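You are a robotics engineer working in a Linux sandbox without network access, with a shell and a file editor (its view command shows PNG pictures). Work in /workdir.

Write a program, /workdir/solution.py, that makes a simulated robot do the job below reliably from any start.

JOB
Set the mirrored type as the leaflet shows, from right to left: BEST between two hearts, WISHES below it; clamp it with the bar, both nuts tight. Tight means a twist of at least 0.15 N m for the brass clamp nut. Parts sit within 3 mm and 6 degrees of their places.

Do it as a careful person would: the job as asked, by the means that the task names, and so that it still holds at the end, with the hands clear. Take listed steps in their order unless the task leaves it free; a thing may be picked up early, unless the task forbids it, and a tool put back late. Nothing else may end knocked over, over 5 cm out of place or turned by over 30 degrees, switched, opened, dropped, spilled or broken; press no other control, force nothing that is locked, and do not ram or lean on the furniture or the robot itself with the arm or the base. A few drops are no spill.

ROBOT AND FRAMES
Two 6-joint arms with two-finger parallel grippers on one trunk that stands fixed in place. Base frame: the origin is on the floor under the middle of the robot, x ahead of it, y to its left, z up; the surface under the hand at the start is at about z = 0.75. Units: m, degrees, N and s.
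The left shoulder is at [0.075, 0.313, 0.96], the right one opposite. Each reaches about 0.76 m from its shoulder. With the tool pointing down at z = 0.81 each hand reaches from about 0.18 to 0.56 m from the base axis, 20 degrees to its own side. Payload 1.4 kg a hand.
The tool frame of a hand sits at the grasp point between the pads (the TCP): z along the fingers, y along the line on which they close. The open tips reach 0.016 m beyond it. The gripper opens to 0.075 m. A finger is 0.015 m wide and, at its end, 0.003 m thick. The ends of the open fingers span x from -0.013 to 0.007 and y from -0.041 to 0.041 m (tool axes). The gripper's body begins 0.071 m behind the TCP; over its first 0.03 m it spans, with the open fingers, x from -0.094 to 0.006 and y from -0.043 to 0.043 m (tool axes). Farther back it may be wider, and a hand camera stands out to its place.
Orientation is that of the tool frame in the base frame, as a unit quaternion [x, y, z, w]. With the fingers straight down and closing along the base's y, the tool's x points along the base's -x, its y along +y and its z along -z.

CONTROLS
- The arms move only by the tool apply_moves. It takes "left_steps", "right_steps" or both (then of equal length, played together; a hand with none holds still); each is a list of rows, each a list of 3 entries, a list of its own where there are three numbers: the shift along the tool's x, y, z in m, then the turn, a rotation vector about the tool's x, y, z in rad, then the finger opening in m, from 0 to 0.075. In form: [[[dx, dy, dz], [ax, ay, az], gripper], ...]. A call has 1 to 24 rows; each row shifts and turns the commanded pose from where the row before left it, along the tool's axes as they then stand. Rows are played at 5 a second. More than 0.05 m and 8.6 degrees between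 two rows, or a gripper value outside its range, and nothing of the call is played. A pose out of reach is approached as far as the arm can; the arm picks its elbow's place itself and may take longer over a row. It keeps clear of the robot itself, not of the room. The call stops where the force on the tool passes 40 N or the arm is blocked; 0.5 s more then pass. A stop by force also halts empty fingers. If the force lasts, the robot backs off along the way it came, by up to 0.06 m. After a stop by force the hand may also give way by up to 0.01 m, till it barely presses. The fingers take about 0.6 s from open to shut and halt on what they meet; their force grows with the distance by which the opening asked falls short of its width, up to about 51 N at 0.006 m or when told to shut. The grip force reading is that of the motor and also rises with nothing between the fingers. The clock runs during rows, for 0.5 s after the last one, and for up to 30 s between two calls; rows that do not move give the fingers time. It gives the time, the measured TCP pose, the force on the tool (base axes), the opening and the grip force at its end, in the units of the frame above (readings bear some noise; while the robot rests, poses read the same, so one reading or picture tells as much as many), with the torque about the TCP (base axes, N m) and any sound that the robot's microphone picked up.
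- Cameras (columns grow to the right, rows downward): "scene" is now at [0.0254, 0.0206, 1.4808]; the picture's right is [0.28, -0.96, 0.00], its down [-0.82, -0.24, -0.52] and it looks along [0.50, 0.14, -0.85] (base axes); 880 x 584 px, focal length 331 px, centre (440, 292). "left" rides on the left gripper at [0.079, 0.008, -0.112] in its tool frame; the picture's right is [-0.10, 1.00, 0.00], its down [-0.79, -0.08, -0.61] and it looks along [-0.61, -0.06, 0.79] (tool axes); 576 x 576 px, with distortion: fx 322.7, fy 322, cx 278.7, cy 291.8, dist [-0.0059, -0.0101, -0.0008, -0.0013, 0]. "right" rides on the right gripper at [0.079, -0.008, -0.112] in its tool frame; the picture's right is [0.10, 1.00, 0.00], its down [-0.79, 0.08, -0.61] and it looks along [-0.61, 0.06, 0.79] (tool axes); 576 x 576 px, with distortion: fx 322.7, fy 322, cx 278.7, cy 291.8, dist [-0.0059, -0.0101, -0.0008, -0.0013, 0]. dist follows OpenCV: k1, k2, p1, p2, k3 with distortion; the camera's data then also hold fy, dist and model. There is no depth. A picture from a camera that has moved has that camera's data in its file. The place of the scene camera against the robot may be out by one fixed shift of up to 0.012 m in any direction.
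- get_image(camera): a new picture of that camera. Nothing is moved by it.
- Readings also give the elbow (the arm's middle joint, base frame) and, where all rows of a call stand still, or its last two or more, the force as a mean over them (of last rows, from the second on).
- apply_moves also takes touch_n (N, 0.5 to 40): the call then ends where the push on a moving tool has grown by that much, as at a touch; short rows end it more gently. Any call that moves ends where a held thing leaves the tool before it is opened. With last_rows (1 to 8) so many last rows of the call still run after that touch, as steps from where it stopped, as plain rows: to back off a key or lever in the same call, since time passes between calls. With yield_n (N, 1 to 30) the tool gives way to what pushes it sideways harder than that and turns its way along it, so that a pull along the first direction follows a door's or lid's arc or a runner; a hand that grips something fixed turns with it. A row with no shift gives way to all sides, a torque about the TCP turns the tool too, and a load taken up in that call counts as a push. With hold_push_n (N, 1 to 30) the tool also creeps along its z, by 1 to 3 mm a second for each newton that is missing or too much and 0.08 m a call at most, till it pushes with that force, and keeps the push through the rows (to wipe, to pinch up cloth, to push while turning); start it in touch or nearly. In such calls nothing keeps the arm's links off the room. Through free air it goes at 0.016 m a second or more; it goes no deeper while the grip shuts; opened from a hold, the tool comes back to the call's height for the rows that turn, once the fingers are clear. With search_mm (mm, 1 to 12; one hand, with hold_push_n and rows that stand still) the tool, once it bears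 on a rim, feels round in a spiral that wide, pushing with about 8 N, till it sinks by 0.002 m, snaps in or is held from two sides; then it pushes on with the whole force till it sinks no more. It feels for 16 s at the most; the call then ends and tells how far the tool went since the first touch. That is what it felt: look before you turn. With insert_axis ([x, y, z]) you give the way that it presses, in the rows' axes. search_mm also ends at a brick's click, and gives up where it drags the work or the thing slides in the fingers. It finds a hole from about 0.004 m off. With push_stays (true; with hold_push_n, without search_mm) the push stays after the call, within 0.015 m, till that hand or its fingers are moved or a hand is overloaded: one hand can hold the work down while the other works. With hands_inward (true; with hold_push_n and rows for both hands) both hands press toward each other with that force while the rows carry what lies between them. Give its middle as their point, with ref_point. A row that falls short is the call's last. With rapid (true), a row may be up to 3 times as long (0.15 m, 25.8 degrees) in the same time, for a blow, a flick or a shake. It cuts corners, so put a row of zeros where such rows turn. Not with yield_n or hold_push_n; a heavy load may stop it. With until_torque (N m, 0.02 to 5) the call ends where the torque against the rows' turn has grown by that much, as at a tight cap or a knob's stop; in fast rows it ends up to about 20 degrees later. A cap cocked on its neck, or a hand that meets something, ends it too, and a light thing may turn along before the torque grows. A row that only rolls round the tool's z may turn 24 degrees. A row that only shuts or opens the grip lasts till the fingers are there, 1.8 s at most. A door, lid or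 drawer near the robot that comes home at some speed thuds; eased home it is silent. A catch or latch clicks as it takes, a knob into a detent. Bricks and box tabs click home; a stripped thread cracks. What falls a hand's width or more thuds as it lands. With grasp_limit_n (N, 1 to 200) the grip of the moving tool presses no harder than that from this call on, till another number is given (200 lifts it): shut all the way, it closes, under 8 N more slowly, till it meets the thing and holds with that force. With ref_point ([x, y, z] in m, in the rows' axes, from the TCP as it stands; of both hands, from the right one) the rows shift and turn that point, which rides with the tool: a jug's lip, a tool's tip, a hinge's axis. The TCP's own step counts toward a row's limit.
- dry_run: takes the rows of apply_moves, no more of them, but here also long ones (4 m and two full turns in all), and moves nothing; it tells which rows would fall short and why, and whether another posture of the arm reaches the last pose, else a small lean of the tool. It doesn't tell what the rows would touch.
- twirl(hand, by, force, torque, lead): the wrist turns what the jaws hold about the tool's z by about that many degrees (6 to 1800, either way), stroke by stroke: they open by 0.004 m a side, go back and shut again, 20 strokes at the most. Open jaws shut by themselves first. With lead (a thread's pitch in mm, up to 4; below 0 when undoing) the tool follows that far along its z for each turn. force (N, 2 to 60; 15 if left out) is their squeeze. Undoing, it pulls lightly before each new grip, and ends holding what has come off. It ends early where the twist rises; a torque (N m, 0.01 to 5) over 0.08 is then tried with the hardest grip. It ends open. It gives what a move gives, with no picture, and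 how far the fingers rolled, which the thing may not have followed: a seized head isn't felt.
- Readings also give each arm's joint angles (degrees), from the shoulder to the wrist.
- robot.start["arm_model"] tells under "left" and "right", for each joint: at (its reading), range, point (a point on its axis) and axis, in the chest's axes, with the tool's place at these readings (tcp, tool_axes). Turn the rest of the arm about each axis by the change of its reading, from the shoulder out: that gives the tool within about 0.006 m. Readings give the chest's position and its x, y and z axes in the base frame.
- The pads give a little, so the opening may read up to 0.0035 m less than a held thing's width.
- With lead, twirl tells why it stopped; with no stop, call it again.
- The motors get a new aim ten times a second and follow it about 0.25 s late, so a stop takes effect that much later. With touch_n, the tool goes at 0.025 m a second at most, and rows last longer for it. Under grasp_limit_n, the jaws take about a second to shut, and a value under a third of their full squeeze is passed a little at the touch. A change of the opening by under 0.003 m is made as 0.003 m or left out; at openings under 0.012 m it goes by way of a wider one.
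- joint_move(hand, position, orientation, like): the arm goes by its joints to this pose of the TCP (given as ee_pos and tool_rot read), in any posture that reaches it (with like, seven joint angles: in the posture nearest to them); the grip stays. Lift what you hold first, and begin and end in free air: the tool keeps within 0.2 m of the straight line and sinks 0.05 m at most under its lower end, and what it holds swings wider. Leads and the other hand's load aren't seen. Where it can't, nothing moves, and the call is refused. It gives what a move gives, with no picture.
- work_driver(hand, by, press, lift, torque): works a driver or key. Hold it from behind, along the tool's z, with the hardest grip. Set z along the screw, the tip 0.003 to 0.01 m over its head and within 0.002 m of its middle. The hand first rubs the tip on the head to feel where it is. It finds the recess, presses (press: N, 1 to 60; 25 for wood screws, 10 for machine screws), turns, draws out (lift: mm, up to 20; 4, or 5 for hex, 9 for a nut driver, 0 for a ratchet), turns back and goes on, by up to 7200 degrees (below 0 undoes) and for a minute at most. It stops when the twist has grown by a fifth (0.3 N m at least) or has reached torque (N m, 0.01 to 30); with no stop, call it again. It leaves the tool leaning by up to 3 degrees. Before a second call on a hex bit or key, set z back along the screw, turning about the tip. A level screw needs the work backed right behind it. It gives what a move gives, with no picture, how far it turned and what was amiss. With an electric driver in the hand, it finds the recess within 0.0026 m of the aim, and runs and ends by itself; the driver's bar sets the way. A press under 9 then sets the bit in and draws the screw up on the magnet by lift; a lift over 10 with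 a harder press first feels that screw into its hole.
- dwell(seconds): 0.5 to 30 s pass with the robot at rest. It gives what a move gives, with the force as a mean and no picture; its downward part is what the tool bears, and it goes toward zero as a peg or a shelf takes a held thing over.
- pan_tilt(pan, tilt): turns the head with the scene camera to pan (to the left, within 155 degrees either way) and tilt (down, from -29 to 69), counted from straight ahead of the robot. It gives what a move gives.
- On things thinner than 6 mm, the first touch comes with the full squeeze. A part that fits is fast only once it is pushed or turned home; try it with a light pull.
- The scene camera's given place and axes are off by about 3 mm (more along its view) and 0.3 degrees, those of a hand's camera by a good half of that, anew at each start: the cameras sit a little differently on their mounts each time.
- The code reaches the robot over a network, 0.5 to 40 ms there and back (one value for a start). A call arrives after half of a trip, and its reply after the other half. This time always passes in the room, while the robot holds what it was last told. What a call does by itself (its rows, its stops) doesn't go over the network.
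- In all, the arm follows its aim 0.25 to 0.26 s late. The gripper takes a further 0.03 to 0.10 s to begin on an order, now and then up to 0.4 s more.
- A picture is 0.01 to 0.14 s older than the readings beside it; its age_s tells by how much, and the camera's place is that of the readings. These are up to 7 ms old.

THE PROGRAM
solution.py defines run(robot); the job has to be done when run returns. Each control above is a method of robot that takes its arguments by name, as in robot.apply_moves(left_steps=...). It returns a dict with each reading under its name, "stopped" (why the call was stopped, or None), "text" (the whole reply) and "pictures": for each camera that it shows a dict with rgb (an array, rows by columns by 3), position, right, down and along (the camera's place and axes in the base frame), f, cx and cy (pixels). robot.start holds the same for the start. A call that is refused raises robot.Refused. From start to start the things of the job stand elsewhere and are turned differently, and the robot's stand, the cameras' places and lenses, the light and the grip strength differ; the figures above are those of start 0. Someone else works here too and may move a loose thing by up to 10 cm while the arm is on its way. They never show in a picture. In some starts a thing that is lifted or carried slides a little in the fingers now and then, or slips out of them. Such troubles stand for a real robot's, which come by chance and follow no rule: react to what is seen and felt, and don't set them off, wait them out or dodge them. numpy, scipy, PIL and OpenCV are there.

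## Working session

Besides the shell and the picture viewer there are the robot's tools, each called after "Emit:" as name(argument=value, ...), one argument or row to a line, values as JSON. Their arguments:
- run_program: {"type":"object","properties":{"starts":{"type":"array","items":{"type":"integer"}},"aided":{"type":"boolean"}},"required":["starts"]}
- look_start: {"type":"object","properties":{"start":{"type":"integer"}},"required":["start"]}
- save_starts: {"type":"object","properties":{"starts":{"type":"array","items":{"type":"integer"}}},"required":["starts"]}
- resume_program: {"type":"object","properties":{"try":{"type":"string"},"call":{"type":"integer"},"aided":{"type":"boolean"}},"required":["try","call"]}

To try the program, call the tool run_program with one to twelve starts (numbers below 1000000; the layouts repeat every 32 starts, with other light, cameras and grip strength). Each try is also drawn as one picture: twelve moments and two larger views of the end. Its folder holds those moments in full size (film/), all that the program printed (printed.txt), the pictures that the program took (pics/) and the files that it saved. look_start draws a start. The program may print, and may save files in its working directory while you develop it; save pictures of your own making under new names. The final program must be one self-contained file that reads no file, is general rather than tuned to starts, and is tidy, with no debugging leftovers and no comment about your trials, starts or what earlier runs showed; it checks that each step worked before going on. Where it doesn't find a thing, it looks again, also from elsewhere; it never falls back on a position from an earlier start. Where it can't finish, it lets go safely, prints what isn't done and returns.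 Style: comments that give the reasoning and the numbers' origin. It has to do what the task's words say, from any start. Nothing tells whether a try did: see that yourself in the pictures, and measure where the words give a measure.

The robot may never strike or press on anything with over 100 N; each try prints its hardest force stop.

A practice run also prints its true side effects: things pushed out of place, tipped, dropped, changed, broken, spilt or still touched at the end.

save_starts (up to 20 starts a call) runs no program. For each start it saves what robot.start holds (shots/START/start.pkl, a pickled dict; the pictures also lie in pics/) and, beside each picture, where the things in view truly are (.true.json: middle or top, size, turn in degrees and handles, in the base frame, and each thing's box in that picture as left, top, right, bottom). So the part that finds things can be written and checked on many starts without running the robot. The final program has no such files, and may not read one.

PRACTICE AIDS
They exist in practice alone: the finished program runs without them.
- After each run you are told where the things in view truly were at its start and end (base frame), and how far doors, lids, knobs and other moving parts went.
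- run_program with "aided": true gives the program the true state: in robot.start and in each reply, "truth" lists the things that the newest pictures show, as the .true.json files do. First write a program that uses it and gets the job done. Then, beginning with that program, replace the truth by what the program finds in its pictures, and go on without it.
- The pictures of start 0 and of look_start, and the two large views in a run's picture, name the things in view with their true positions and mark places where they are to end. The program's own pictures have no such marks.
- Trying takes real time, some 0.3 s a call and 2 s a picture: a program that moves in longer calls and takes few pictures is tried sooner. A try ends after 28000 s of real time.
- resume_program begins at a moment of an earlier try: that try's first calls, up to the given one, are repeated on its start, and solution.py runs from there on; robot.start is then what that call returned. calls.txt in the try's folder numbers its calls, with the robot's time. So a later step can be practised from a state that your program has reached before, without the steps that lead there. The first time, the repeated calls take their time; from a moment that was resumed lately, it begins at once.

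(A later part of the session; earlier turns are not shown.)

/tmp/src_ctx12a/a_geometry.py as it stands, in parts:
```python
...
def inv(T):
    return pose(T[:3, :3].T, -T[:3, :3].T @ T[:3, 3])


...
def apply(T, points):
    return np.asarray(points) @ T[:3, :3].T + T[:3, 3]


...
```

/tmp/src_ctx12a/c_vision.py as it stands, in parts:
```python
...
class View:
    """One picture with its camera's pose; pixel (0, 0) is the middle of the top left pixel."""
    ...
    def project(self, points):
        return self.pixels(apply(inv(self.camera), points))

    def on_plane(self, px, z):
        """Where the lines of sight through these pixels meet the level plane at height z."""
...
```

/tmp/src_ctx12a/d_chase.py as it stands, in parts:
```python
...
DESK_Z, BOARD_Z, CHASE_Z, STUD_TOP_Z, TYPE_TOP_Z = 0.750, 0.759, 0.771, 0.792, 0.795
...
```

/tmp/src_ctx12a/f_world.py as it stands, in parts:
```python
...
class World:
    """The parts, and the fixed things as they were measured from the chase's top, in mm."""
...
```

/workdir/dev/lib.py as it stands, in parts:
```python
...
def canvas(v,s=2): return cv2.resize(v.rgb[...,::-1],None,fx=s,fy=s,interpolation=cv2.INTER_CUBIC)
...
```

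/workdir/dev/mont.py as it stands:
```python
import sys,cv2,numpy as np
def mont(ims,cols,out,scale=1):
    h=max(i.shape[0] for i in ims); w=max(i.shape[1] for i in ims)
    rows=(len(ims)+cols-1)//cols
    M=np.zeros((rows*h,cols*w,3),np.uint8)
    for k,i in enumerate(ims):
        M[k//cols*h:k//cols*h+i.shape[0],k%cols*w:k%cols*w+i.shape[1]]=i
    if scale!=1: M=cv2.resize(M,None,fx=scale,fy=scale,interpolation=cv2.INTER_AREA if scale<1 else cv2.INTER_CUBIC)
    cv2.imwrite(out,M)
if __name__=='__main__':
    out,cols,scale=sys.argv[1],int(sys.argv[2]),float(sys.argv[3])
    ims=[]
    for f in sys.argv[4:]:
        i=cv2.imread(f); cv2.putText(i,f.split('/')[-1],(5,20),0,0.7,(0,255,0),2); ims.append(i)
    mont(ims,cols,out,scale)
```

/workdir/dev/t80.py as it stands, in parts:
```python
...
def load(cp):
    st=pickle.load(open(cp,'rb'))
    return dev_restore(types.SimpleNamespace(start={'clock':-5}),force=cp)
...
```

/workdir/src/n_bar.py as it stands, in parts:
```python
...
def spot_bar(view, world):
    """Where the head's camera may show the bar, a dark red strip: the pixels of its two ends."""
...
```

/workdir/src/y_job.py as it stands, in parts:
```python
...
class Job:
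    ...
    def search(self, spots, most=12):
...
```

```bash
cd /workdir; grep -n "^   bar [0-9]" runs/03[2-6]_start*/dev.txt | cut -c1-140; ls runs/036_start74/pics/*scene.png; cat src/c_vision.py src/h_setup.py
```

```text
runs/032_start18/dev.txt:1:   bar 0.82 [97.26 91.59  0.23] [ 0.01  1.   -0.  ] [-0.  0.  1.]
runs/032_start20/dev.txt:3:   bar 0.83 [97.48 90.96  0.24] [ 0.  1. -0.] [-0.  0.  1.]
runs/032_start21/dev.txt:3:   bar 0.84 [98.09 91.47 -0.33] [0. 1. 0.] [-0. -0.  1.]
runs/032_start23/dev.txt:3:   bar 0.76 [97.73 90.9   0.08] [ 0.  1. -0.] [-0.  0.  1.]
runs/032_start25/dev.txt:3:   bar 0.82 [97.19 92.83  0.38] [-0.01  1.   -0.  ] [-0.  0.  1.]
runs/032_start26/dev.txt:3:   bar 0.78 [97.52 90.64  0.21] [ 0.01  1.   -0.  ] [-0.  0.  1.]
runs/032_start27/dev.txt:3:   bar 0.62 [97.16 91.83  0.1 ] [-0.  1. -0.] [0. 0. 1.]
runs/032_start28/dev.txt:3:   bar 0.85 [98.76 91.45 -0.2 ] [-0.01  1.    0.  ] [ 0. -0.  1.]
runs/032_start29/dev.txt:3:   bar 0.84 [97.61 91.07  0.16] [ 0.01  1.   -0.  ] [-0.  0.  1.]
runs/032_start31/dev.txt:3:   bar 0.71 [96.29 90.68  0.27] [-0.01  1.   -0.  ] [-0.  0.  1.]
runs/033_start18/dev.txt:1:   bar 0.81 [97.47 91.45 -0.08] [ 0.01  1.   -0.  ] [-0.  0.  1.]
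runs/033_start30/dev.txt:3:   bar 0.78 [99.74 90.79  0.16] [ 0.01  1.   -0.  ] [-0.  0.  1.]
runs/033_start35/dev.txt:3:   bar 0.80 [96.95 90.87  0.07] [-0.  1.  0.] [-0. -0.  1.]
runs/033_start36/dev.txt:3:   bar 0.85 [98.21 94.05  0.3 ] [-0.01  1.   -0.  ] [-0.  0.  1.]
runs/033_start41/dev.txt:3:   bar 0.83 [97.04 92.79  0.12] [-0.  1. -0.] [-0.  0.  1.]
runs/033_start42/dev.txt:3:   bar 0.84 [98.46 91.95 -0.03] [0. 1. 0.] [ 0. -0.  1.]
runs/033_start48/dev.txt:3:   bar 0.85 [96.57 90.49  2.33] [ 0.    1.   -0.01] [-0.06  0.01  1.  ]
runs/033_start50/dev.txt:3:   bar 0.83 [97.4  90.33  0.54] [ 0.  1. -0.] [-0.  0.  1.]
runs/033_start54/dev.txt:3:   bar 0.83 [97.86 92.82 -0.04] [0. 1. 0.] [ 0. -0.  1.]
runs/033_start54/dev.txt:245:   bar 0.49 [97.98 89.9  -7.85] [ 0.  1. -0.] [0. 0. 1.]
runs/033_start54/dev.txt:246:   bar 0.81 [96.6  93.7   0.15] [ 0.  1. -0.] [-0.  0.  1.]
runs/033_start54/dev.txt:249:   bar 0.47 [102.5   90.81 -17.  ] [-0.  1.  0.] [-0. -0.  1.]
runs/033_start54/dev.txt:250:   bar 0.81 [96.8  93.81  0.39] [ 0.  1. -0.] [0. 0. 1.]
runs/033_start54/dev.txt:253:   bar 0.68 [96.75 91.85 -0.12] [0. 1. 0.] [ 0. -0.  1.]
runs/033_start54/dev.txt:256:   bar 0.75 [96.55 92.75  0.02] [ 0.  1. -0.] [-0.  0.  1.]
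runs/033_start54/dev.txt:259:   bar 0.70 [97.39 91.94  0.21] [ 0.01  1.   -0.  ] [-0.  0.  1.]
runs/033_start54/dev.txt:262:   bar 0.72 [96.61 92.    0.23] [ 0.  1. -0.] [-0.  0.  1.]
runs/033_start54/dev.txt:265:   bar 0.73 [95.95 92.5   0.45] [ 0.  1. -0.] [0. 0. 1.]
runs/033_start54/dev.txt:268:   bar 0.70 [96.56 92.44  0.  ] [ 0.  1. -0.] [0. 0. 1.]
runs/033_start56/dev.txt:3:   bar 0.77 [97.45 90.53  0.14] [-0.  1.  0.] [-0. -0.  1.]
runs/033_start56/dev.txt:237:   bar 0.59 [ 63.39 100.17  -7.88] [-0.03  1.   -0.  ] [-0.  0.  1.]
runs/033_start56/dev.txt:244:   bar 0.61 [ 62.56 100.43  -0.16] [-0.03  1.    0.  ] [-0. -0.  1.]
runs/033_start56/dev.txt:251:   bar 0.67 [62.22 97.77 -3.13] [-0.04  1.    0.01] [ 0.07 -0.01  1.  ]
runs/033_start56/dev.txt:253:   bar 0.63 [61.29 97.88 -3.66] [-0.04  1.    0.01] [-0.1  -0.01  0.99]
runs/033_start56/dev.txt:255:   bar 0.63 [63.3  97.86 -0.18] [-0.03  1.    0.  ] [-0. -0.  1.]
runs/033_start56/dev.txt:257:   bar 0.69 [62.05 97.66 -2.56] [-0.04  1.    0.01] [ 0.11 -0.01  0.99]
runs/033_start56/dev.txt:259:   bar 0.74 [61.68 97.68 -1.32] [-0.04  1.    0.02] [ 0.25 -0.01  0.97]
runs/033_start56/dev.txt:261:   bar 0.60 [66.35 99.28 -8.1 ] [-0.03  1.    0.  ] [-0. -0.  1.]
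runs/035_start10/dev.txt:1:   bar 0.85 [97.81 92.92  0.06] [ 0.  1. -0.] [-0.  0.  1.]
runs/035_start18/dev.txt:1:   bar 0.80 [97.14 91.73  0.08] [ 0.  1. -0.] [-0.  0.  1.]
runs/035_start19/dev.txt:1:   bar 0.80 [97.7  91.81  0.2 ] [ 0.01  1.   -0.  ] [-0.  0.  1.]
runs/035_start2/dev.txt:1:   bar 0.87 [96.97 92.75  0.17] [ 0.  1. -0.] [-0.  0.  1.]
runs/035_start22/dev.txt:1:   bar 0.79 [95.35 91.52  0.32] [-0.01  1.   -0.  ] [-0.  0.  1.]
runs/035_start24/dev.txt:1:   bar 0.81 [96.58 91.78  0.57] [-0.01  1.   -0.  ] [0. 0. 1.]
runs/035_start31/dev.txt:1:   bar 0.78 [98.31 90.62 -0.05] [ 0.  1. -0.] [-0.  0.  1.]
runs/035_start36/dev.txt:1:   bar 0.82 [98.22 91.93  0.25] [-0.  1. -0.] [-0.  0.  1.]
runs/035_start50/dev.txt:1:   bar 0.82 [97.43 91.45  0.22] [ 0.01  1.   -0.  ] [0. 0. 1.]
runs/035_start8/dev.txt:1:   bar 0.83 [98.82 89.66  0.13] [ 0.01  1.   -0.  ] [-0.  0.  1.]
runs/036_start65/dev.txt:3:   bar 0.86 [97.64 91.35  0.36] [ 0.  1. -0.] [-0.  0.  1.]
runs/036_start66/dev.txt:3:   bar 0.85 [97.57 91.89  2.85] [ 0.01  1.   -0.01] [-0.05  0.01  1.  ]
runs/036_start67/dev.txt:3:   bar 0.75 [99.52 91.23  0.23] [ 0.02  1.   -0.  ] [-0.  0.  1.]
runs/036_start68/dev.txt:3:   bar 0.78 [97.06 93.34 -0.04] [-0.01  1.    0.  ] [-0. -0.  1.]
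runs/036_start73/dev.txt:3:   bar 0.84 [96.84 92.92  0.34] [ 0.  1. -0.] [-0.  0.  1.]
runs/036_start74/dev.txt:3:   bar 0.58 [115.69  93.83 -12.29] [0.   1.   0.01] [-0.12 -0.01  0.99]
runs/036_start74/dev.txt:288:   bar 0.56 [124.81  95.02 -22.67] [-0.01  1.    0.01] [-0.19 -0.01  0.98]
runs/036_start74/dev.txt:295:   bar 0.57 [127.28  94.89 -24.35] [ 0.  1. -0.] [-0.29  0.    0.96]
runs/036_start74/dev.txt:302:   bar 0.48 [116.81  94.98 -16.93] [0. 1. 0.] [ 0. -0.  1.]
runs/036_start74/dev.txt:303:   bar 0.80 [97.42 91.21  0.33] [ 0.  1. -0.] [-0.  0.  1.]
runs/036_start82/dev.txt:3:   bar 0.79 [97.49 92.29 -0.1 ] [-0.  1.  0.] [-0. -0.  1.]
runs/036_start83/dev.txt:3:   bar 0.85 [96.81 93.01  0.51] [ 0.  1. -0.] [-0.  0.  1.]
runs/036_start83/dev.txt:264:   bar 0.83 [-1.03 93.23 25.77] [-0.    1.    0.03] [ 0.36 -0.02  0.93]
runs/036_start83/dev.txt:274:   bar 0.80 [-0.86 91.87 27.52] [-0.01  1.    0.03] [ 0.38 -0.03  0.92]
runs/036_start83/dev.txt:284:   bar 0.83 [-1.33 93.85 27.1 ] [-0.01  1.    0.03] [ 0.38 -0.03  0.92]
runs/036_start83/dev.txt:294:   bar 0.83 [-1.24 93.72 26.93] [-0.01  1.    0.03] [ 0.39 -0.03  0.92]
runs/036_start83/dev.txt:304:   bar 0.87 [-1.14 93.07 27.09] [-0.    1.    0.03] [ 0.38 -0.02  0.93]
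runs/036_start83/dev.txt:314:   bar 0.79 [-1.1  94.29 26.7 ] [-0.01  1.    0.02] [ 0.38 -0.02  0.92]
runs/036_start83/dev.txt:324:   bar 0.86 [-1.28 92.68 26.18] [-0.01  1.    0.03] [ 0.37 -0.03  0.93]
runs/036_start83/dev.txt:334:   bar 0.58 [-0.49 92.43 23.42] [-0.01  1.    0.02] [-0.1  -0.02  1.  ]
runs/036_start83/dev.txt:344:   bar 0.88 [-0.74 92.53 26.06] [-0.    1.    0.02] [ 0.39 -0.02  0.92]
runs/036_start86/dev.txt:3:   bar 0.80 [96.68 91.52 -0.  ] [-0.  1.  0.] [-0. -0.  1.]
runs/036_start86/dev.txt:248:   bar 0.78 [96.14 88.4   0.17] [ 0.03  1.   -0.  ] [0. 0. 1.]
runs/036_start88/dev.txt:3:   bar 0.80 [98.67 91.29  0.04] [0. 1. 0.] [-0. -0.  1.]
runs/036_start74/pics/000_scene.png
runs/036_start74/pics/004_scene.png
runs/036_start74/pics/051_scene.png
runs/036_start74/pics/747_scene.png
runs/036_start74/pics/780_scene.png
runs/036_start74/pics/812_scene.png
runs/036_start74/pics/830_scene.png
# ---------------------------------------------------------------- pictures and edge fitting

MIX = np.array([[0.4, 1, 1], [0.45, 0, -1], [0.15, -1, 0]], np.float32)   # RGB to light, warm, reddish


class View:
    """One picture with its camera's pose; pixel (0, 0) is the middle of the top left pixel."""

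    def __init__(self, picture, rows=None):
        rgb = np.asarray(picture["rgb"])[:rows]
        self.focal = np.array([picture["f"], picture.get("fy", picture["f"])], float)
        self.centre = np.array([picture["cx"], picture["cy"]], float) - 0.5
        self.dist = np.asarray(picture.get("dist", np.zeros(5)), float)
        u, _, vt = np.linalg.svd(np.stack([picture["right"], picture["down"], picture["along"]], 1))
        self.camera = self.given = pose(u @ vt, picture["position"])
        self.free = np.ones(rgb.shape[:2], np.uint8)
        self.smooth = cv2.GaussianBlur(rgb.astype(np.float32), (0, 0), 0.6) + np.float32(12)
        self.edges = self.nearness = None

    @property
    def channels(self):
        """Logarithms make steps of brightness and of colour independent of exposure and colour cast."""
        return np.log(self.smooth) @ MIX

    def pixels(self, local):
        """Of points in the camera's own frame."""
        xy = local[..., :2] / np.maximum(local[..., 2:], 0.01)
        x, y = xy[..., 0], xy[..., 1]
        k1, k2, p1, p2, _ = self.dist
        r2 = np.minimum(x * x + y * y, 2.5)
        radial = 1 + k1 * r2 + k2 * r2 * r2
        bent = np.stack([x * radial + 2 * p1 * x * y + p2 * (r2 + 2 * x * x),
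                         y * radial + 2 * p2 * x * y + p1 * (r2 + 2 * y * y)], -1)
        return bent * self.focal + self.centre

    def project(self, points):
        return self.pixels(apply(inv(self.camera), points))

    def on_plane(self, px, z):
        """Where the lines of sight through these pixels meet the level plane at height z."""
        px = np.asarray(px, float)
        local = np.concatenate([(px - self.centre) / self.focal, np.ones(px.shape[:-1] + (1,))], -1)
        for _ in range(2):
            local[..., :2] += (px - self.pixels(local)) / self.focal
        rays = local @ self.camera[:3, :3].T
        return self.camera[:3, 3] + rays * ((z - self.camera[2, 3]) / np.minimum(rays[..., 2:], -0.02))

    def sample(self, image, px):
        flat = np.asarray(px, np.float32).reshape(-1, px.shape[-2] if px.ndim > 2 else 1, 2)
        values = cv2.remap(image, flat, None, cv2.INTER_LINEAR, borderMode=cv2.BORDER_REPLICATE)
        return values.reshape(px.shape[:-1] + image.shape[2:])

    def hide(self, points, margin=3):
        """Takes what a convex thing with these corners covers, and a margin in pixels, out of use."""
        local = apply(inv(self.camera), points)
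        if local[:, 2].min() > 0.02:
            hull = cv2.convexHull(np.rint(self.pixels(local)).astype(np.int32))
            cv2.fillConvexPoly(self.free, hull, 0)
            if margin:
                cv2.polylines(self.free, [hull], True, 0, 2 * margin)

    def without(self, boxes, margin=3):
        """A copy in which these boxes are out of use."""
        view = copy.copy(self)
        view.free = self.free.copy()
        for one in boxes:
            view.hide(corners([one]), margin)
        return view

    def sees(self, px, border=4):
        """Which pixels lie in the picture and are in use."""
        h, w = self.free.shape
        x, y = np.rint(px[..., 0]).astype(int), np.rint(px[..., 1]).astype(int)
        inside = (x >= border) & (x < w - border) & (y >= border) & (y < h - border)
        return inside & (self.free[np.clip(y, 0, h - 1), np.clip(x, 0, w - 1)] > 0)


# An edge point is a row: place (3), tangent (3), kind. Seen from outside a face whose outline runs
# anticlockwise, the kind tells what lies inside the outline.
ANY, DARKER, LIGHTER, GREYER, REDDER = range(5)


def edge_points(outline, kind, step, closed=True, trim=0.0):
    outline = np.asarray(outline, float)
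    out = []
    for a, b in zip(outline, np.roll(outline, -1, 0) if closed else outline[1:]):
        length = np.linalg.norm(b - a)
        count = max(1, int(round((length - 2 * trim) / step)))
        along = (trim + (np.arange(count) + 0.5) / count * (length - 2 * trim)) / length
        out.append(np.column_stack([a + along[:, None] * (b - a),
                                    np.tile(np.append((b - a) / length, kind), (count, 1))]))
    return np.concatenate(out)


def rectangle(half_x, half_y, z, x=0.0, y=0.0):
    return np.array([[x + half_x, y + half_y, z], [x - half_x, y + half_y, z],
                     [x - half_x, y - half_y, z], [x + half_x, y - half_y, z]])


def edge_pixels(view, local_pose, edges):
    """Camera-frame points, their pixels, and the picture's normals that point into the outline."""
    local = apply(local_pose, edges[:, :3])
    px = view.pixels(local)
    tangent = unit(view.pixels(local + 0.2 * MM * edges[:, 3:6] @ local_pose[:3, :3].T) - px)
    return local, px, np.stack([tangent[:, 1], -tangent[:, 0]], 1)


def edge_strength(steps, kind):
    """How well steps of (light, warm, reddish), taken inward, fit each kind of edge."""
    light, warm, reddish = steps[..., 0], steps[..., 1], steps[..., 2]
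    return np.select([kind == DARKER, kind == LIGHTER, kind == GREYER, kind == REDDER],
                     [-light, light, -0.5 * warm - 0.5 * light, reddish],
                     np.sqrt(light ** 2 + 0.7 * warm ** 2))


def find_edges(view, px, normal, kind, radius):
    """The offset along each normal of the best edge within radius pixels, and its strength."""
    offsets = np.arange(-radius - 1.0, radius + 1.01, 0.5)
    side = np.stack([-normal[:, 1], normal[:, 0]], 1)
    line = px[:, None] + offsets[:, None] * normal[:, None]
    profile = sum(view.sample(view.smooth, line + k * side[:, None]) for k in (-1, 0, 1))
    # A ratio to the mean, as the logarithm would draw a blurred edge toward its dark side.
    profile = (profile / profile.mean(1, keepdims=True)) @ MIX
    strength = edge_strength(profile[:, 2:] - profile[:, :-2], kind[:, None])
    offsets = offsets[1:-1]
    inner = strength[:, 1:-1]
    peaks = (inner >= strength[:, :-2]) & (inner >= strength[:, 2:]) & (inner > 0)
    # Beyond about 0.04 a pixel an edge is certain; of two certain ones the nearer is meant.
    merit = peaks * inner / (np.abs(inner) + 0.04) * np.exp(-0.5 * (offsets[1:-1] / radius) ** 2)
    best, rows = merit.argmax(1) + 1, np.arange(len(px))
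    before, top, after = (strength[rows, best + k] for k in (-1, 0, 1))
    fraction = np.clip(0.5 * (before - after) / np.minimum(before - 2 * top + after, -1e-6), -0.5, 0.5)
    return offsets[best] + 0.5 * fraction, np.where(merit.max(1) > 0, top, 0.0)


def fit_pose(views, edges_for, start, sigma, radii, prior=None, axes=np.eye(3), weak=0.012):
    """Fits a model's pose to the edges in the views, with a shrinking search radius.

    edges_for gives the model's visible edge points for a camera at a place in the model's frame.
    sigma is how far the pose may leave the prior: metres along, radians about these axes of the model.
    Returns the pose, the share of the visible points that lie on an edge, and their number."""
    T, prior = start.copy(), start if prior is None else prior
    axes = np.kron(np.eye(2), axes)
    stiffness = axes / np.asarray(sigma, float) ** 2 @ axes.T
    share, count = 0.0, 0
    for radius in radii:
        found = []
        for view in views:
            local_pose = inv(view.camera) @ T
            edges = edges_for(inv(local_pose)[:3, 3])
            local, px, normal = edge_pixels(view, local_pose, edges)
            keep = view.sees(px) & (local[:, 2] > 0.03)
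            if keep.any():
                offset, strength = find_edges(view, px[keep], normal[keep], edges[keep, 6], radius)
                found.append((view, edges[keep, :3], px[keep] + offset[:, None] * normal[keep], normal[keep],
                              np.clip(strength / weak - 1.0, 0.0, 1.0)))
        count = sum(len(f[1]) for f in found)
        if count < 8:
            return T, 0.0, count
        for scale in (0.6 * radius, 0.4 * radius, 0.3 * radius):
            off = inv(prior) @ T
            normal_matrix = stiffness
            gradient = -stiffness @ np.concatenate([off[:3, 3], cv2.Rodrigues(off[:3, :3])[0].ravel()])
            good = 0.0
            for view, points, target, normal, trust in found:
                local_pose = inv(view.camera) @ T
                local = apply(local_pose, points)
                miss = ((target - view.pixels(local)) * normal).sum(1)
                pull = normal * view.focal / local[:, 2:]
                pull = np.column_stack([pull, -(pull * local[:, :2]).sum(1) / local[:, 2]]) @ local_pose[:3, :3]
                jacobian = np.column_stack([pull, np.cross(points, pull)])
                weight = trust / (1 + (miss / max(scale, 0.6)) ** 2) ** 2 / max(scale, 1.0) ** 2
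                normal_matrix = normal_matrix + (jacobian.T * weight) @ jacobian
                gradient = gradient + (jacobian.T * weight) @ miss
                good += (trust * (np.abs(miss) < 1.0)).sum()
            step = np.linalg.solve(normal_matrix, gradient)
            T = T @ pose(rotation(step[3:]), step[:3])
            share = good / count
    return T, share, count


def loose(mm, degrees):
    """The sigma of fit_pose; each argument is one number or three."""
    return np.concatenate([np.broadcast_to(mm, 3) * MM, np.radians(np.broadcast_to(degrees, 3))])


def edge_maps(view, kinds, spread):
    """For each kind, 16 maps of how well each pixel's neighbourhood fits an edge of that direction."""
    gx, gy = (cv2.Sobel(view.channels, cv2.CV_32F, *d, scale=0.125) for d in ((1, 0), (0, 1)))
    kernel = np.ones((2 * spread + 1,) * 2, np.uint8)
    maps = {}
    for kind in kinds:
        size = np.hypot(edge_strength(gx, np.array(kind)), edge_strength(gy, np.array(kind)))
        maps[kind] = []
        for k in range(8 if kind == ANY else 16):
            turn = k * np.pi / 8
            across = edge_strength(gx * np.float32(np.cos(turn)) + gy * np.float32(np.sin(turn)), np.array(kind))
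            fit = (np.maximum(across, 0) / (size + 1e-4)) ** 4 * size ** 2 / (size ** 2 + 0.02 ** 2)
            fit = cv2.blur(cv2.dilate(fit * view.free, kernel), kernel.shape)
            maps[kind].append(np.pad(fit, PAD))
        if kind == ANY:
            maps[kind] *= 2
    return maps


PAD = 120


def shift_scores(view, maps, T, edges, reach, stride):
    """The model's fit for each shift of its picture by up to reach pixels, and those shifts."""
    local, px, normal = edge_pixels(view, inv(view.camera) @ T, edges)
    reach = reach // stride * stride
    shifts = np.arange(-reach, reach + 1, stride)
    total = np.zeros((len(shifts),) * 2, np.float32)
    bins = np.rint(np.arctan2(normal[:, 1], normal[:, 0]) / (np.pi / 8)).astype(int) % 16
    h, w = view.free.shape
    for (x, y), k, kind in zip(np.rint(px).astype(int).tolist(), bins.tolist(), edges[:, 6].astype(int).tolist()):
        if reach - PAD <= x < w + PAD - reach and reach - PAD <= y < h + PAD - reach:
            total += maps[kind][k][y + PAD - reach:y + PAD + reach + 1:stride, x + PAD - reach:x + PAD + reach + 1:stride]
    return total / len(edges), shifts


def moved_in_picture(view, T, shift):
    """The pose, turned about the camera so that its picture shifts by so many pixels."""
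    local = apply(inv(view.camera), T[:3, 3])
    wanted = local / local[2] + np.append(shift / view.focal, 0.0)
    swing = pose(rotation(np.cross(unit(local), unit(wanted))))
    return view.camera @ swing @ inv(view.camera) @ T
# ---------------------------------------------------------------- finding the chase, calibrating

HEAD_AIMS = ((0, 58), (15, 50), (-15, 50))      # pan and tilt


def levelled(T, z):
    return pose(about(EZ, heading(T[:3, 0])), [T[0, 3], T[1, 3], z])


def find_chase(robot):
    """With the head's camera. Its error of about a centimetre only shifts the frame of all that
    follows, as the arms are then calibrated against the chase."""
    for pan, tilt in HEAD_AIMS:
        robot.pan_tilt(pan=pan, tilt=tilt)
        view = View(robot.get_image(camera="scene")["pictures"]["scene"])
        guesses = [pose(about(EZ, yaw), [x, y, CHASE_Z]) for x in np.arange(0.35, 0.66, 0.05)
                   for y in np.arange(-0.2, 0.21, 0.1) for yaw in range(-16, 17, 4)]
        fits = []
        for T in search_picture(view, guesses, 30):
            T[:3, 3] = view.on_plane(view.project(T[:3, 3]), CHASE_Z)
            fits.append(fit_pose([view], chase_edges(), levelled(T, CHASE_Z), loose((20, 20, 5), (0.3, 0.3, 5)), (3, 2, 2)))
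        T, share, _ = max(fits, key=lambda f: f[1])
        if share > 0.55:
            return levelled(T, CHASE_Z)
    raise Failure("the chase was not found")


def calibrate(hand, world, looks=8):
    """Looks at the chase from postures that differ as much as they can in every joint."""
    chase = world.chase
    options = np.array([hand.viewpoint(apply(chase, [0, along * hand.side, 0]), tool_down(*turns), away, lead)
                        for turns in itertools.product(range(-150, 151, 30), (-10, 5, 20, 35), (-25, 0, 25))
                        for away, lead, along in ((0.18, 25, 0.03), (0.23, 22, 0.0), (0.23, 32, 0.04), (0.28, 30, 0.0))])
    options = options[hand.room(options) > 8]
    spare = world.clearance(options, OPEN, limit=0.08)
    q = hand.joints(options)[0]
    q = q / q.std(0)
    novelty = 100.0 - np.linalg.norm(q - q.mean(0), axis=1)
    for _ in range(looks + 5):
        # Until the first pictures are in, the fingers may be 3 cm from where they are thought to be.
        hand.margin = 0.05 if len(hand.samples) < 2 else 0.025
        best = np.argmax(np.where(spare > hand.margin, novelty, -1))
        novelty = np.minimum(novelty, np.linalg.norm(q - q[best], axis=1))
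        hand.travel(options[best], world)
        view = hand.look()
        # Before the first fit the camera may point 6 degrees off, which is 35 pixels.
        guesses = [chase @ pose(about(EZ, turn), [0, 0, dz]) for turn in (-6, -3, 0, 3, 6) for dz in (-0.015, 0, 0.015)]
        fits = [fit_pose([view], chase_edges(), T, loose(30, 10), (8, 6, 4, 3, 2, 2))
                for T in search_picture(view, guesses, 70)]
        seen, share, count = max(fits, key=lambda f: f[1])
        if share > 0.7 and count > 150:
            hand.learn(view, seen, chase)
        if len(hand.samples) == looks:
            break
    if len(hand.samples) < 5:
        raise Failure(f"the {hand.name} camera didn't see the chase often enough")
    hand.margin = TRAVEL_MARGIN
```

```bash
cd /workdir/dev; python3 show.py 036_start74 | cut -c1-400; cat > t117.py <<'E'
from lib import *
from PIL import Image
run='036_start74'
C=pickle.load(open(f'/workdir/runs/{run}/C.pkl','rb'))['C'];W=World(C)
ims=[]
for n in ('051','747','780','812','830'):
    j=json.load(open(f'/workdir/runs/{run}/pics/{n}_scene.json'));j['rgb']=np.array(Image.open(f'/workdir/runs/{run}/pics/{n}_scene.png').convert('RGB'))
    if n=='051':print(j.keys())
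    v=View(j);v.rgb=j['rgb']
    e=spot_bar(v,W)
    print(n,[(apply(inv(C),v.on_plane(x,CHASE_Z))*1000).round() for x in e])
    im=canvas(v,2)
    for p in e: cv2.circle(im,tuple(np.rint(p*2).astype(int).tolist()),4,(0,255,0),1)
    c=np.rint(v.project(C[:3,3])*2).astype(int);ims.append(im[c[1]-150:c[1]+100,c[0]-200:c[0]+200])
cv2.imwrite('/tmp/a.png',np.hstack(ims[:4]))
E
python3 t117.py
```

```text
0 calib l | 8 calib r | 16 survey l | 19 survey r | 34 survey l | 46 take l | 48 set0 l | 50 proof l | 51 take r | 53 put r | 55 take l | 57 set1 l | 59 proof l | 60 take l | 62 put l | 64 take l | 66 set2 l | 68 proof l | 69 take r | 71 put r | 73 take l | 75 set3 l | 77 proof l | 78 take l | 80 put l | 82 take l | 84 set4 l | 86 proof l | 87 take r | 89 put r | 91 take l | 93 set5 l | 95 proof l
dict_keys(['position', 'right', 'down', 'along', 'f', 'cx', 'cy', 'age_s', 'rgb'])
051 [array([106., 121.,   0.]), array([ 106., -120.,    0.])]
747 [array([106., 121.,   0.]), array([ 106., -120.,    0.])]
780 [array([106., 121.,   0.]), array([ 106., -120.,    0.])]
812 [array([106., 125.,   0.]), array([ 106., -116.,    0.])]
830 [array([100., 120.,   0.]), array([ 100., -120.,    0.])]
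```

View /tmp/a.png

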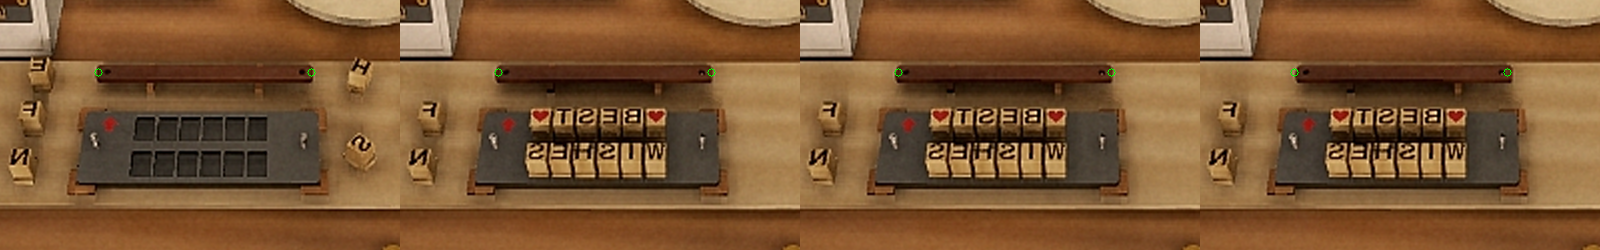

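```bash
cd /workdir/dev; cat > t118.py <<'E'
import re,glob,numpy as np
rows=[]
for f in sorted(glob.glob('/workdir/runs/0[2-9]*_start*/dev.txt')):
    run=f.split('/')[-2]
    if int(run[:3])<27: continue
    cur=None
    for l in open(f):
        if l.startswith('## bar'):
            z=[float(x) for x in re.search(r' z \[(.*?)\]',l)[1].split()]
            cur=dict(run=run,tip=round(np.degrees(np.arcsin(z[1]))),pitch=round(np.degrees(np.arcsin(z[0]))),h=l.split()[2][0],home='home' in l);rows.append(cur)
        elif l.startswith('##'): cur=None
        elif cur is not None:
            m=re.match(r'\s+took (\S+) \[(.*?)\] (\S+) (\S+)',l)
            if m: cur['open']=float(m[4])*1000
            m=re.match(r'\s+reached \[(.*?)\]',l)
            if m: cur['reach']=m[1]
            m=re.match(r'\s+(hover|press) \[(.*?)\] \[(.*?)\] \[(.*?)\] (\S+) (\[.*\])$',l.rstrip())
            if m and m[1] not in cur:
                t=eval(m[6])
                if t: cur[m[1]]=(t[0][0][2],t[0][1])
for r in sorted(rows,key=lambda r:abs(r['tip'])):
    if 'open' in r: print(r['run'],r['h'],'tip',r['tip'],'pitch',r['pitch'],'open %.1f'%r['open'],'hover',r.get('hover'),'press',r.get('press'),r['reach'],'' if r['home'] else 'STOP')
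E
python3 t118.py
```

```text
027_start0 l tip 0 pitch 20 open 18.8 hover (39, 5) press (6, 1) -0.74  0.92  1.05 
027_start1 l tip 0 pitch 20 open 18.6 hover (38, 5) press None 2.1  0.37 0.28 
027_start1 l tip 0 pitch 10 open 18.4 hover (36, 4) press (21, 8)  0.36  0.4  -0.74 
027_start7 l tip 0 pitch 20 open 18.7 hover (38, 5) press (6, 0) -0.42 -0.48 -0.74 
027_start9 r tip 0 pitch 0 open 18.5 hover (44, 8) press (7, 1)  0.46 -0.4  -1.11 
028_start12 l tip 0 pitch 20 open 18.6 hover (39, 8) press (21, 8) -0.02 -0.18  0.88 
028_start13 l tip 0 pitch 20 open 18.7 hover (41, 9) press (8, 2) -0.48 -0.94 -0.7  
028_start2 l tip 0 pitch 20 open 18.7 hover (39, 8) press (13, 4) -0.36  1.74  1.15 
028_start24 l tip 0 pitch 20 open 18.7 hover (44, 8) press (7, 1)  0.98 -1.44 -0.31 
028_start5 l tip 0 pitch 20 open 18.9 hover (40, 8) press (23, 9) -0.78 -0.73 -0.82 
028_start5 l tip 0 pitch 0 open 18.6 hover (31, 2) press None 0.28 0.45 0.42 
028_start5 l tip 0 pitch 10 open 18.6 hover (38, 7) press (27, 11) -0.61 -0.13 -0.52 
028_start5 l tip 0 pitch 10 open 18.6 hover (38, 7) press None  0.25  0.35 -0.32 
028_start5 l tip 0 pitch 10 open 18.6 hover (38, 7) press None -0.45 -0.1   0.58 
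028_start5 l tip 0 pitch 10 open 18.6 hover (37, 7) press None -0.3   0.02  0.17 
028_start5 l tip 0 pitch 10 open 18.6 hover (38, 6) press (6, 1) 0.37 0.27 1.04 
029_start17 l tip 0 pitch 20 open 18.6 hover (40, 8) press (7, 1)  1.05  0.67 -0.69 
029_start5 l tip 0 pitch 20 open 18.6 hover (41, 8) press None  1.62  0.61 -0.53 
029_start5 l tip 0 pitch 0 open 18.6 hover (30, 2) press (6, 0) -1.   -1.2   0.08 
029_start6 l tip 0 pitch 20 open 18.7 hover (40, 8) press (7, 1)  0.9  -0.3   0.25 
032_start20 l tip 0 pitch 20 open 18.6 hover (42, 8) press (10, 2) 0.4  1.27 2.18 
032_start23 l tip 0 pitch 20 open 18.9 hover (40, 8) press (21, 8) -1.09  0.94  1.79 
032_start25 l tip 0 pitch 20 open 18.8 hover (40, 8) press (8, 1) -0.65  0.39  1.47 
032_start26 l tip 0 pitch 20 open 18.7 hover (41, 8) press (7, 1) 0.09 0.3  0.79 
032_start27 l tip 0 pitch 20 open 18.7 hover (41, 8) press (8, 2)  0.03  0.18 -0.2  
032_start28 l tip 0 pitch 20 open 18.7 hover (42, 8) press (7, 1) 0.28 1.04 0.17 
032_start29 l tip 0 pitch 20 open 18.7 hover (40, 8) press (32, 11)  0.77 -0.71 -0.29 
033_start30 l tip 0 pitch 20 open 18.9 hover (41, 8) press (11, 1) -1.27  1.33  1.86 
033_start56 l tip 0 pitch 20 open 18.7 hover None press None -0.18  0.08  0.79 
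036_start65 l tip 0 pitch 20 open 18.7 hover (41, 8) press (7, 1) -0.62 -0.7   0.16 
036_start88 l tip 0 pitch 20 open 18.7 hover (42, 8) press (7, 1)  0.58 -0.2  -0.   
032_start29 l tip -1 pitch 24 open 18.7 hover (43, 8) press (7, 1)  1.45 -0.58 -0.66 
036_start66 l tip -3 pitch 20 open 18.6 hover (39, 8) press (7, 1) -0.2  -0.08  0.1  
028_start11 r tip 4 pitch 30 open 18.9 hover (42, 9) press (23, 9)  1.45  0.97 -1.27 
028_start8 r tip 4 pitch 30 open 19.0 hover (41, 9) press (31, 3) -1.08 -1.35 -0.69 
029_start15 r tip 4 pitch 30 open 19.0 hover (41, 8) press (8, 2) -0.25 -1.05  1.86 
029_start16 l tip -4 pitch 20 open 19.0 hover (39, 9) press (11, 4)  2.13 -0.84 -1.6  
029_start19 l tip -4 pitch 20 open 19.2 hover (41, 9) press (15, 4) -1.65  0.75  3.38 
029_start22 r tip 4 pitch 20 open 18.8 hover (44, 10) press (23, 9) 0.07 0.31 0.79 
029_start4 l tip -4 pitch 20 open 19.1 hover (39, 9) press (7, 4) 0.1  2.11 1.75 
029_start8 r tip 4 pitch 30 open 19.0 hover (40, 9) press (7, 1) 0.39 0.48 0.08 
031_start16 l tip -4 pitch 20 open 19.0 hover (41, 8) press (11, 2) -1.47  0.37  1.94 
031_start4 l tip -4 pitch 20 open 19.1 hover (42, 9) press (15, 4) -1.7  -0.61  0.81 
032_start21 r tip 4 pitch 30 open 19.1 hover (40, 9) press (8, 3)  1.29 -0.47  0.8  
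032_start31 l tip -4 pitch 20 open 19.1 hover (43, 9) press (21, 8)  1.48 -0.13  0.48 
033_start36 l tip -4 pitch 20 open 19.0 hover (42, 9) press (6, 1) -0.12  0.93  0.53 
033_start41 r tip 4 pitch 20 open 19.1 hover (44, 8) press (7, 2) 1.47 0.58 0.05 
033_start48 l tip -4 pitch 20 open 18.9 hover (42, 9) press (7, 2) -0.2   0.38  0.35 
036_start68 l tip -4 pitch 20 open 18.7 hover (44, 9) press (8, 2)  0.26 -2.16 -1.26 
036_start73 r tip 4 pitch 20 open 19.0 hover (42, 9) press (7, 2)  1.68 -0.87  1.7  
036_start86 r tip 4 pitch 20 open 18.9 hover (42, 9) press (7, 4) -0.81 -1.81 -0.08 
027_start14 r tip 8 pitch 29 open 18.9 hover (41, 10) press (7, 4)  0.85  0.5  -0.85 
027_start9 r tip 8 pitch 20 open 19.3 hover (45, 14) press (31, 11) -0.75  0.63  0.24 
028_start10 l tip -8 pitch 20 open 19.7 hover (46, 17) press (20, 13)  1.41  0.6  -0.13 
028_start14 r tip 8 pitch 30 open 19.2 hover (42, 9) press (8, 4) 0.88 0.93 1.11 
033_start35 l tip -8 pitch 20 open 19.1 hover (43, 9) press (8, 4)  1.22 -0.53  0.28 
033_start42 l tip -8 pitch 20 open 19.3 hover (43, 9) press (23, 9)  0.41 -0.25 -0.35 
036_start67 l tip -8 pitch 20 open 18.7 hover (49, 11) press (32, 11)  0.42  1.08 -0.33 
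036_start74 l tip -8 pitch 20 open 18.7 hover (45, 8) press (32, 11) -0.32  1.68  1.28 
036_start83 r tip 8 pitch 29 open 19.0 hover (42, 9) press (31, 11) -0.55 -0.47  2.19 
027_start3 l tip -12 pitch 20 open 19.6 hover (31, 5) press (25, 0) -1.51 -0.74 -0.33 
033_start18 r tip 16 pitch 19 open 19.8 hover (41, 18) press (19, 14) -1.55  1.92 -0.27 
033_start50 r tip 16 pitch 19 open 19.4 hover (39, 17) press (20, 13) -0.83 -0.58 -0.35 
036_start82 r tip 20 pitch 19 open 19.1 hover (40, 22) press (19, 20) 1.37 1.08 0.27 
```

```bash
cd /workdir; cp -r src /tmp/src_ctx13a; cat src/m_type.py; cat dev/ed.py; grep -n "944.2\|944.1\|944.3" runs/036_start83/calls.txt | head
```

```text
# ---------------------------------------------------------------- setting the type
# A pocket is only 0.35 mm a side larger than a block's foot, less than the arm can be steered to. So
# the block comes down tilted, with one corner first and some millimetres inside the pocket. It is
# pushed into the pocket's corner, set upright and pressed home. That corner is the near left one:
# the block then leans away from those already set.

SEAT = 9.5 * MM                                        # a set block's middle over the chase's top
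CORNER = np.array([-FOOT_HALF, WIDTH_HALF, -15]) * MM
LETTER_PLAY = 1.6                                      # mm; a set letter shows no farther from its place
INSIDE = np.array([4.5, 4.5])                          # mm; along y it may just brush the next block


def seat(k):
    return pose(pos=POCKETS[k] + SEAT * EZ)


def full_tilt(world, k):
    """Degrees about x and y. With these the corner sinks 3.5 mm before the foot meets the far rims.
    The 4 mm to a block on the left leave room for less."""
    return np.array([7 if k % 6 < 5 and k + 1 in world.type else 12, 9])


def cornered(k, inside, height, tilt, twist=0.0):
    """A block's pose in the chase's frame: its leading corner so many mm inside of its place and over
    the chase's top."""
    R = about(EZ, twist) @ about(EX, -tilt[0]) @ about(EY, -tilt[1])
    corner = POCKETS[k] + CORNER * [1, 1, 0] + np.array([inside[0], -inside[1], height]) * MM
    return pose(R, corner - R @ CORNER)


def setting_costs(hands, world, part, k):
    """Of each grip for setting the block in pocket k; an I may go in either way round."""
    grips, options = GRIPS[Block], []
    across = grips.widths == Block.jaws[0].width * MM      # only across the body is there room for the fingers
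    for turn in (np.eye(4), HALF_TURN)[:1 + (part.glyph in ("I", None))]:
        T, besides = world.chase @ seat(k) @ turn, np.full(grips.costs.shape, np.inf)
        # The fingers widen toward the hand, and 3 mm off they would come down on the next block.
        spare = finger_room(T @ grips.tools[across], (2 * BODY_HALF - 6) * MM, world.type_boxes) / MM
        besides[across] = np.where(spare > 1.5, np.clip((4 - spare) / 3, 0, 1), np.inf)
        # Tilted and sunk into the pocket, a hand that leans may come down on the chase.
        tilted, open_to = world.chase @ cornered(k, INSIDE, -5, full_tilt(world, k)) @ turn @ grips.tools, np.isfinite(besides)
        besides[open_to] += 0.3 * np.maximum(0, -world.clearance(tilted[open_to], 2 * BODY_HALF * MM, [part], limit=0.007) / MM)
        # Upright, the hand only has to rise till the fingers are off the block.
        options.append(grip_costs(hands, world, part, T, 6 * MM, besides, rise=20 * MM)
                       + 0.5 * np.array([strain(hand, tilted, 64) for hand in hands]) + 1.2 * obliqueness(hands[0], tilted) ** 6)
    return np.min(options, 0)


def see_chase(view, world, hand):
    """Updates world.seen to what this view shows, and tells whether it showed the chase."""
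    filled = list(world.type)
    bodies = [one for k in filled for one in placed(seat(k), Block.shape)]
    bare = chase_edges(2.5 * MM, filled)

    def edges(eye):
        found = [bare(eye)]
        for k in filled:
            block = Block(None)
            block.glyph = TEXT[k]
            own = block.edges(eye - seat(k)[:3, 3])
            found.append(own[own[:, 2] > 0] + np.append(seat(k)[:3, 3], np.zeros(4)))
        found = np.concatenate(found)
        return found[in_sight(found[:, :3], eye, bodies)] if bodies else found

    hidden = world.studs + [one for part in world.parts if not (part.home and isinstance(part, Block)) for one in part.boxes]
    if hand.part is not None:
        hidden += placed(view.tool @ inv(hand.grip), hand.part.shape)
    view, fits = view.without(hidden), []
    # From close by, the fit's radius of 6 pixels is only 2 mm.
    for shift in sorted(square(4 * MM, 4 * MM) @ [EX, EY], key=np.linalg.norm):
        fits.append(fit_pose([view], edges, shifted(world.seen, shift), loose((3, 3, 1.5), 0.4), (6, 4, 3, 2, 2), world.seen))
        if fits[-1][1] > 0.75:
            break
    T, share, count = max(fits, key=lambda f: f[1])
    dbg('   chase', (T - world.chase)[:3, 3] * 1000, '%.2f' % share, count, len(fits))
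    if share > 0.5 and count > 40:
        world.seen = T
    return world.seen is T


def letter_miss(view, T, glyph):
    """How far, in mm, the letter shows from where the pose T puts it; nan where it is hidden."""
    px = view.project(apply(T, FACE))
    if not view.sees(px[LETTER], 1).all():
        return np.nan
    match = letter_match(view.sample(view.smooth[..., 1], px), glyph)
    peak = np.unravel_index(match.argmax(), match.shape) - (np.array(match.shape) - 1) / 2
    return np.hypot(*peak) * FACE_STEP / 4 / MM if match.max() > 0.65 else 9.0


def aligned(views, world, hand):
    """The views that show the chase, with their cameras put so that all show it at one place."""
    kept = [(view, inv(world.seen) @ view.camera) for view in views if see_chase(view, world, hand)]
    for view, camera in kept:
        view.camera = world.seen @ camera
    return [view for view, _ in kept]


def type_misses(views, world):
    """By pocket. Seen from 30 degrees aside, a block that stands on the rim shows 3.5 mm off."""
    misses = {k: [letter_miss(view, world.seen @ seat(k), TEXT[k]) for view in views] for k in world.type}
    misses = {k: np.nanmedian(seen) for k, seen in misses.items() if np.isfinite(seen).any()}
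    dbg('   misses', ' '.join('%d:%.1f' % m for m in misses.items()))
    return misses


def find_displaced(views, world, block):
    """Looks near its pocket for a block that may stand on the rim, lean in it or sit in the next one.
    Between its neighbours only its upper half shows. Returns the support; the block is home if no
    other pose fits clearly better than its seat."""
    home = world.seen @ seat(block.pocket)
    views = showing(views, home[:3, 3], 6)
    if not views:
        return 0.0
    for view in views:
        trace(view)
    upper = copy.copy(block)
    upper.coarse = np.concatenate([Block.coarse[Block.coarse[:, 2] > 0], LETTER_EDGES[block.glyph][::2]])
    poses = np.array([resting(Block, home[:3, :3] @ about(EZ, turn) @ about(EX, roll) @ about(EY, pitch), home[:3, 3], home[2, 3] - 15 * MM)
                      for turn in (-20, -10, 0, 10, 20) for roll in range(-36, 37, 9) for pitch in range(-20, 21, 10)])
    moves = np.array([(x, y, z) for x, y in square(27, 1.5) if abs(x) < 13 for z in (0, 3, 6)]) * MM
    scores = sweep(views, upper, poses, moves)
    trials = []
    for start, sigma in [(home, loose(0.7, 1))] + [(shifted(poses[k], moves[scores[k].argmax()]), loose(2, 6))
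                                                   for k in np.argsort(-scores.max(1))[:8]]:
        trial = copy.copy(block)
        trial.pose, trial.screens = start, world.type_boxes
        trial.pose = fit_pose(views, trial.edges, start, sigma, (4, 3, 2))[0]
        glyph, _, _, weight = read_letter(trial.pose, views)
        same = glyph == block.glyph or weight < 0.2
        trials.append((same * (support(trial, views) + (0 if trials else 0.06)), trial.pose))
    merit, T = max(trials, key=lambda trial: trial[0])
    block.home = merit > 0.5 and T is trials[0][1]
    block.pose = block.pose if block.home else T
    return merit


# Rows of the push into the corner: force in N, and the corner's aim. Wood on steel has a friction of
# about 1, so a slanting push would stick at the first wall: it goes left first, then toward the robot.
CORNER_PUSH = [((0, 1.5, -3), (4.5, 3)), ((0, 3, -3), (4.5, 0.5)), ((0, 4.5, -3), (4.5, -2)), ((-1, 6, -3), (3.5, -3)),
               ((-2.5, 4.5, -3), (2, -2)), ((-4, 3, -3), (0, -1)), ((-5.5, 2, -3), (-2, 0)), ((-6, 2, -3), (-3, 0)),
               ((-4.5, 4.5, -3), (-1, -1)), ((-4, 4, -3), (0, 0))]
# Rows that set it upright and press it home: force, the corner's height, share of the tilt, twist.
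RIGHTING = [((-3, 3, -3), -4, 0.8, 0), ((-3, 3, -3), -4, 0.6, 0), ((-3, 3, -3), -4, 0.4, 0), ((-3, 3, -3), -5, 0.25, 0),
            ((-2, 2, -4), -5, 0.1, 0), ((-1, 1, -6), -6, 0, 0), ((0, 0, -8), -6, 0, 2), ((0, 0, -8), -6, 0, -2),
            ((0, 0, -10), -6, 0, 0), ((0, 0, -10), -6, 0, 0)] + [((0, 0, -3), -6, 0, 0)] * 3


def set_block(hand, world, k):
    part, tilt = hand.part, full_tilt(world, k)
    if part.glyph == "I":
        tools = np.array([world.chase @ cornered(k, INSIDE, 0, tilt) @ turn @ hand.grip for turn in (np.eye(4), HALF_TURN)])
        costs = strain(hand, tools, 64) + crowding(world, lifted(tools, 4 * MM), hand.width, part)
        hand.grip = HALF_TURN @ hand.grip if costs[1] < costs[0] else hand.grip

    def tool(inside, height):
        return world.seen @ cornered(k, inside, height, tilt) @ hand.grip

    def pressing(force, inside, height, share=1.0, twist=0.0):
        block = world.seen @ cornered(k, inside, height, share * tilt, twist)
        point = apply(block, CORNER * ([1, 1, 1] if share else [0, 0, 1]))
        return hand.bearing(block @ hand.grip, point, world.seen[:3, :3] @ force)

    def corner():
        return (apply(inv(world.seen) @ hand.pose @ inv(hand.grip), CORNER) - POCKETS[k] - CORNER * [1, 1, 0]) / MM

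    hand.travel(tool((2, 0), 32), world)
    for aside in ((0, 0), (0, 2), (2, 0), (0, -2), (-1.5, 0)):
        view = hand.look()
        merit = check_held(hand, view, world)
        see_chase(view, world, hand)
        inside = INSIDE + aside
        # It passes the top of its neighbour, 24 mm high, without coming closer to it.
        hand.steer(tool(inside * [1, 0], 24))
        for where, height in ((inside * [1, 0.2], 13), (inside, 4)):
            if hand.steer(tool(where, height)) > 6 * MM:
                raise Failure(f"something was in the way of the {part.name}")
        dbg('   hover', '%.2f' % merit, (inv(tool(inside, 4)) @ hand.pose)[:3, 3] * 1000)
        note(hand, 'above', world.seen, k)
        hand.play([pressing((0, 0, 0), inside, height) for height in (1, -2, -4, -6, -6.5)])
        note(hand, 'land', world.seen, k)
        if corner()[2] < 0:
            hand.play([pressing(force, where, -3.5) for force, where in CORNER_PUSH])
            note(hand, 'corner', world.seen, k)
            hand.play([pressing(force, (0, 0), *rest) for force, *rest in RIGHTING])
            note(hand, 'press', world.seen, k)
            view = hand.look()
            see_chase(view, world, hand)
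            merit = check_held(hand, view, world)
            off = (inv(world.seen @ seat(k)) @ view.tool @ inv(hand.grip))[:3, 3] / MM
            dbg('   verdict', '%.1f' % corner()[2], off, '%.1f %.2f' % (np.hypot(*off[:2]), merit))
            # On the rim it would stand 6 mm higher, and the next pocket is 24 mm away.
            if off[2] < 2.8 and np.hypot(*off[:2]) < 6:
                break
        # Straight up, and clear of the next block, which friction would lift out.
        here = hand.biased(hand.pose)
        clear = shifted(here, np.clip(-corner()[1] - 1, 0, 4) * MM * EY + 3 * MM * EZ)
        hand.play(hand.line(hand.aim, here) + hand.line(here, clear, 0.003) + hand.line(clear, shifted(clear, 0.03 * EZ), 0.008))
        hand.go(hand.biased(tool((2, 0), 32)))
    else:
        raise Failure(f"the {part.name} didn't go into its pocket")
    part.pose, part.pocket, part.home = world.chase @ seat(k), k, True
    world.parts.append(part)
    let_go(hand, hand.width, 6 * MM)
def sub(path, old, new):
    path='/workdir/src/'+path+('' if path.endswith('.py') else '.py')
    s=open(path).read()
    assert s.count(old)==1, (path, s.count(old), old)
    open(path,'w').write(s.replace(old,new))
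def between(path, start, end, new):
    path='/workdir/src/'+path+('' if path.endswith('.py') else '.py')
    s=open(path).read();a=s.index(start);b=len(s) if end is None else s.index(end,a)
    open(path,'w').write(s[:a]+new+s[b:])
718:718 944.2 s apply_moves
719:719 944.2 s get_image
944:944 1319.0 s get_image
```

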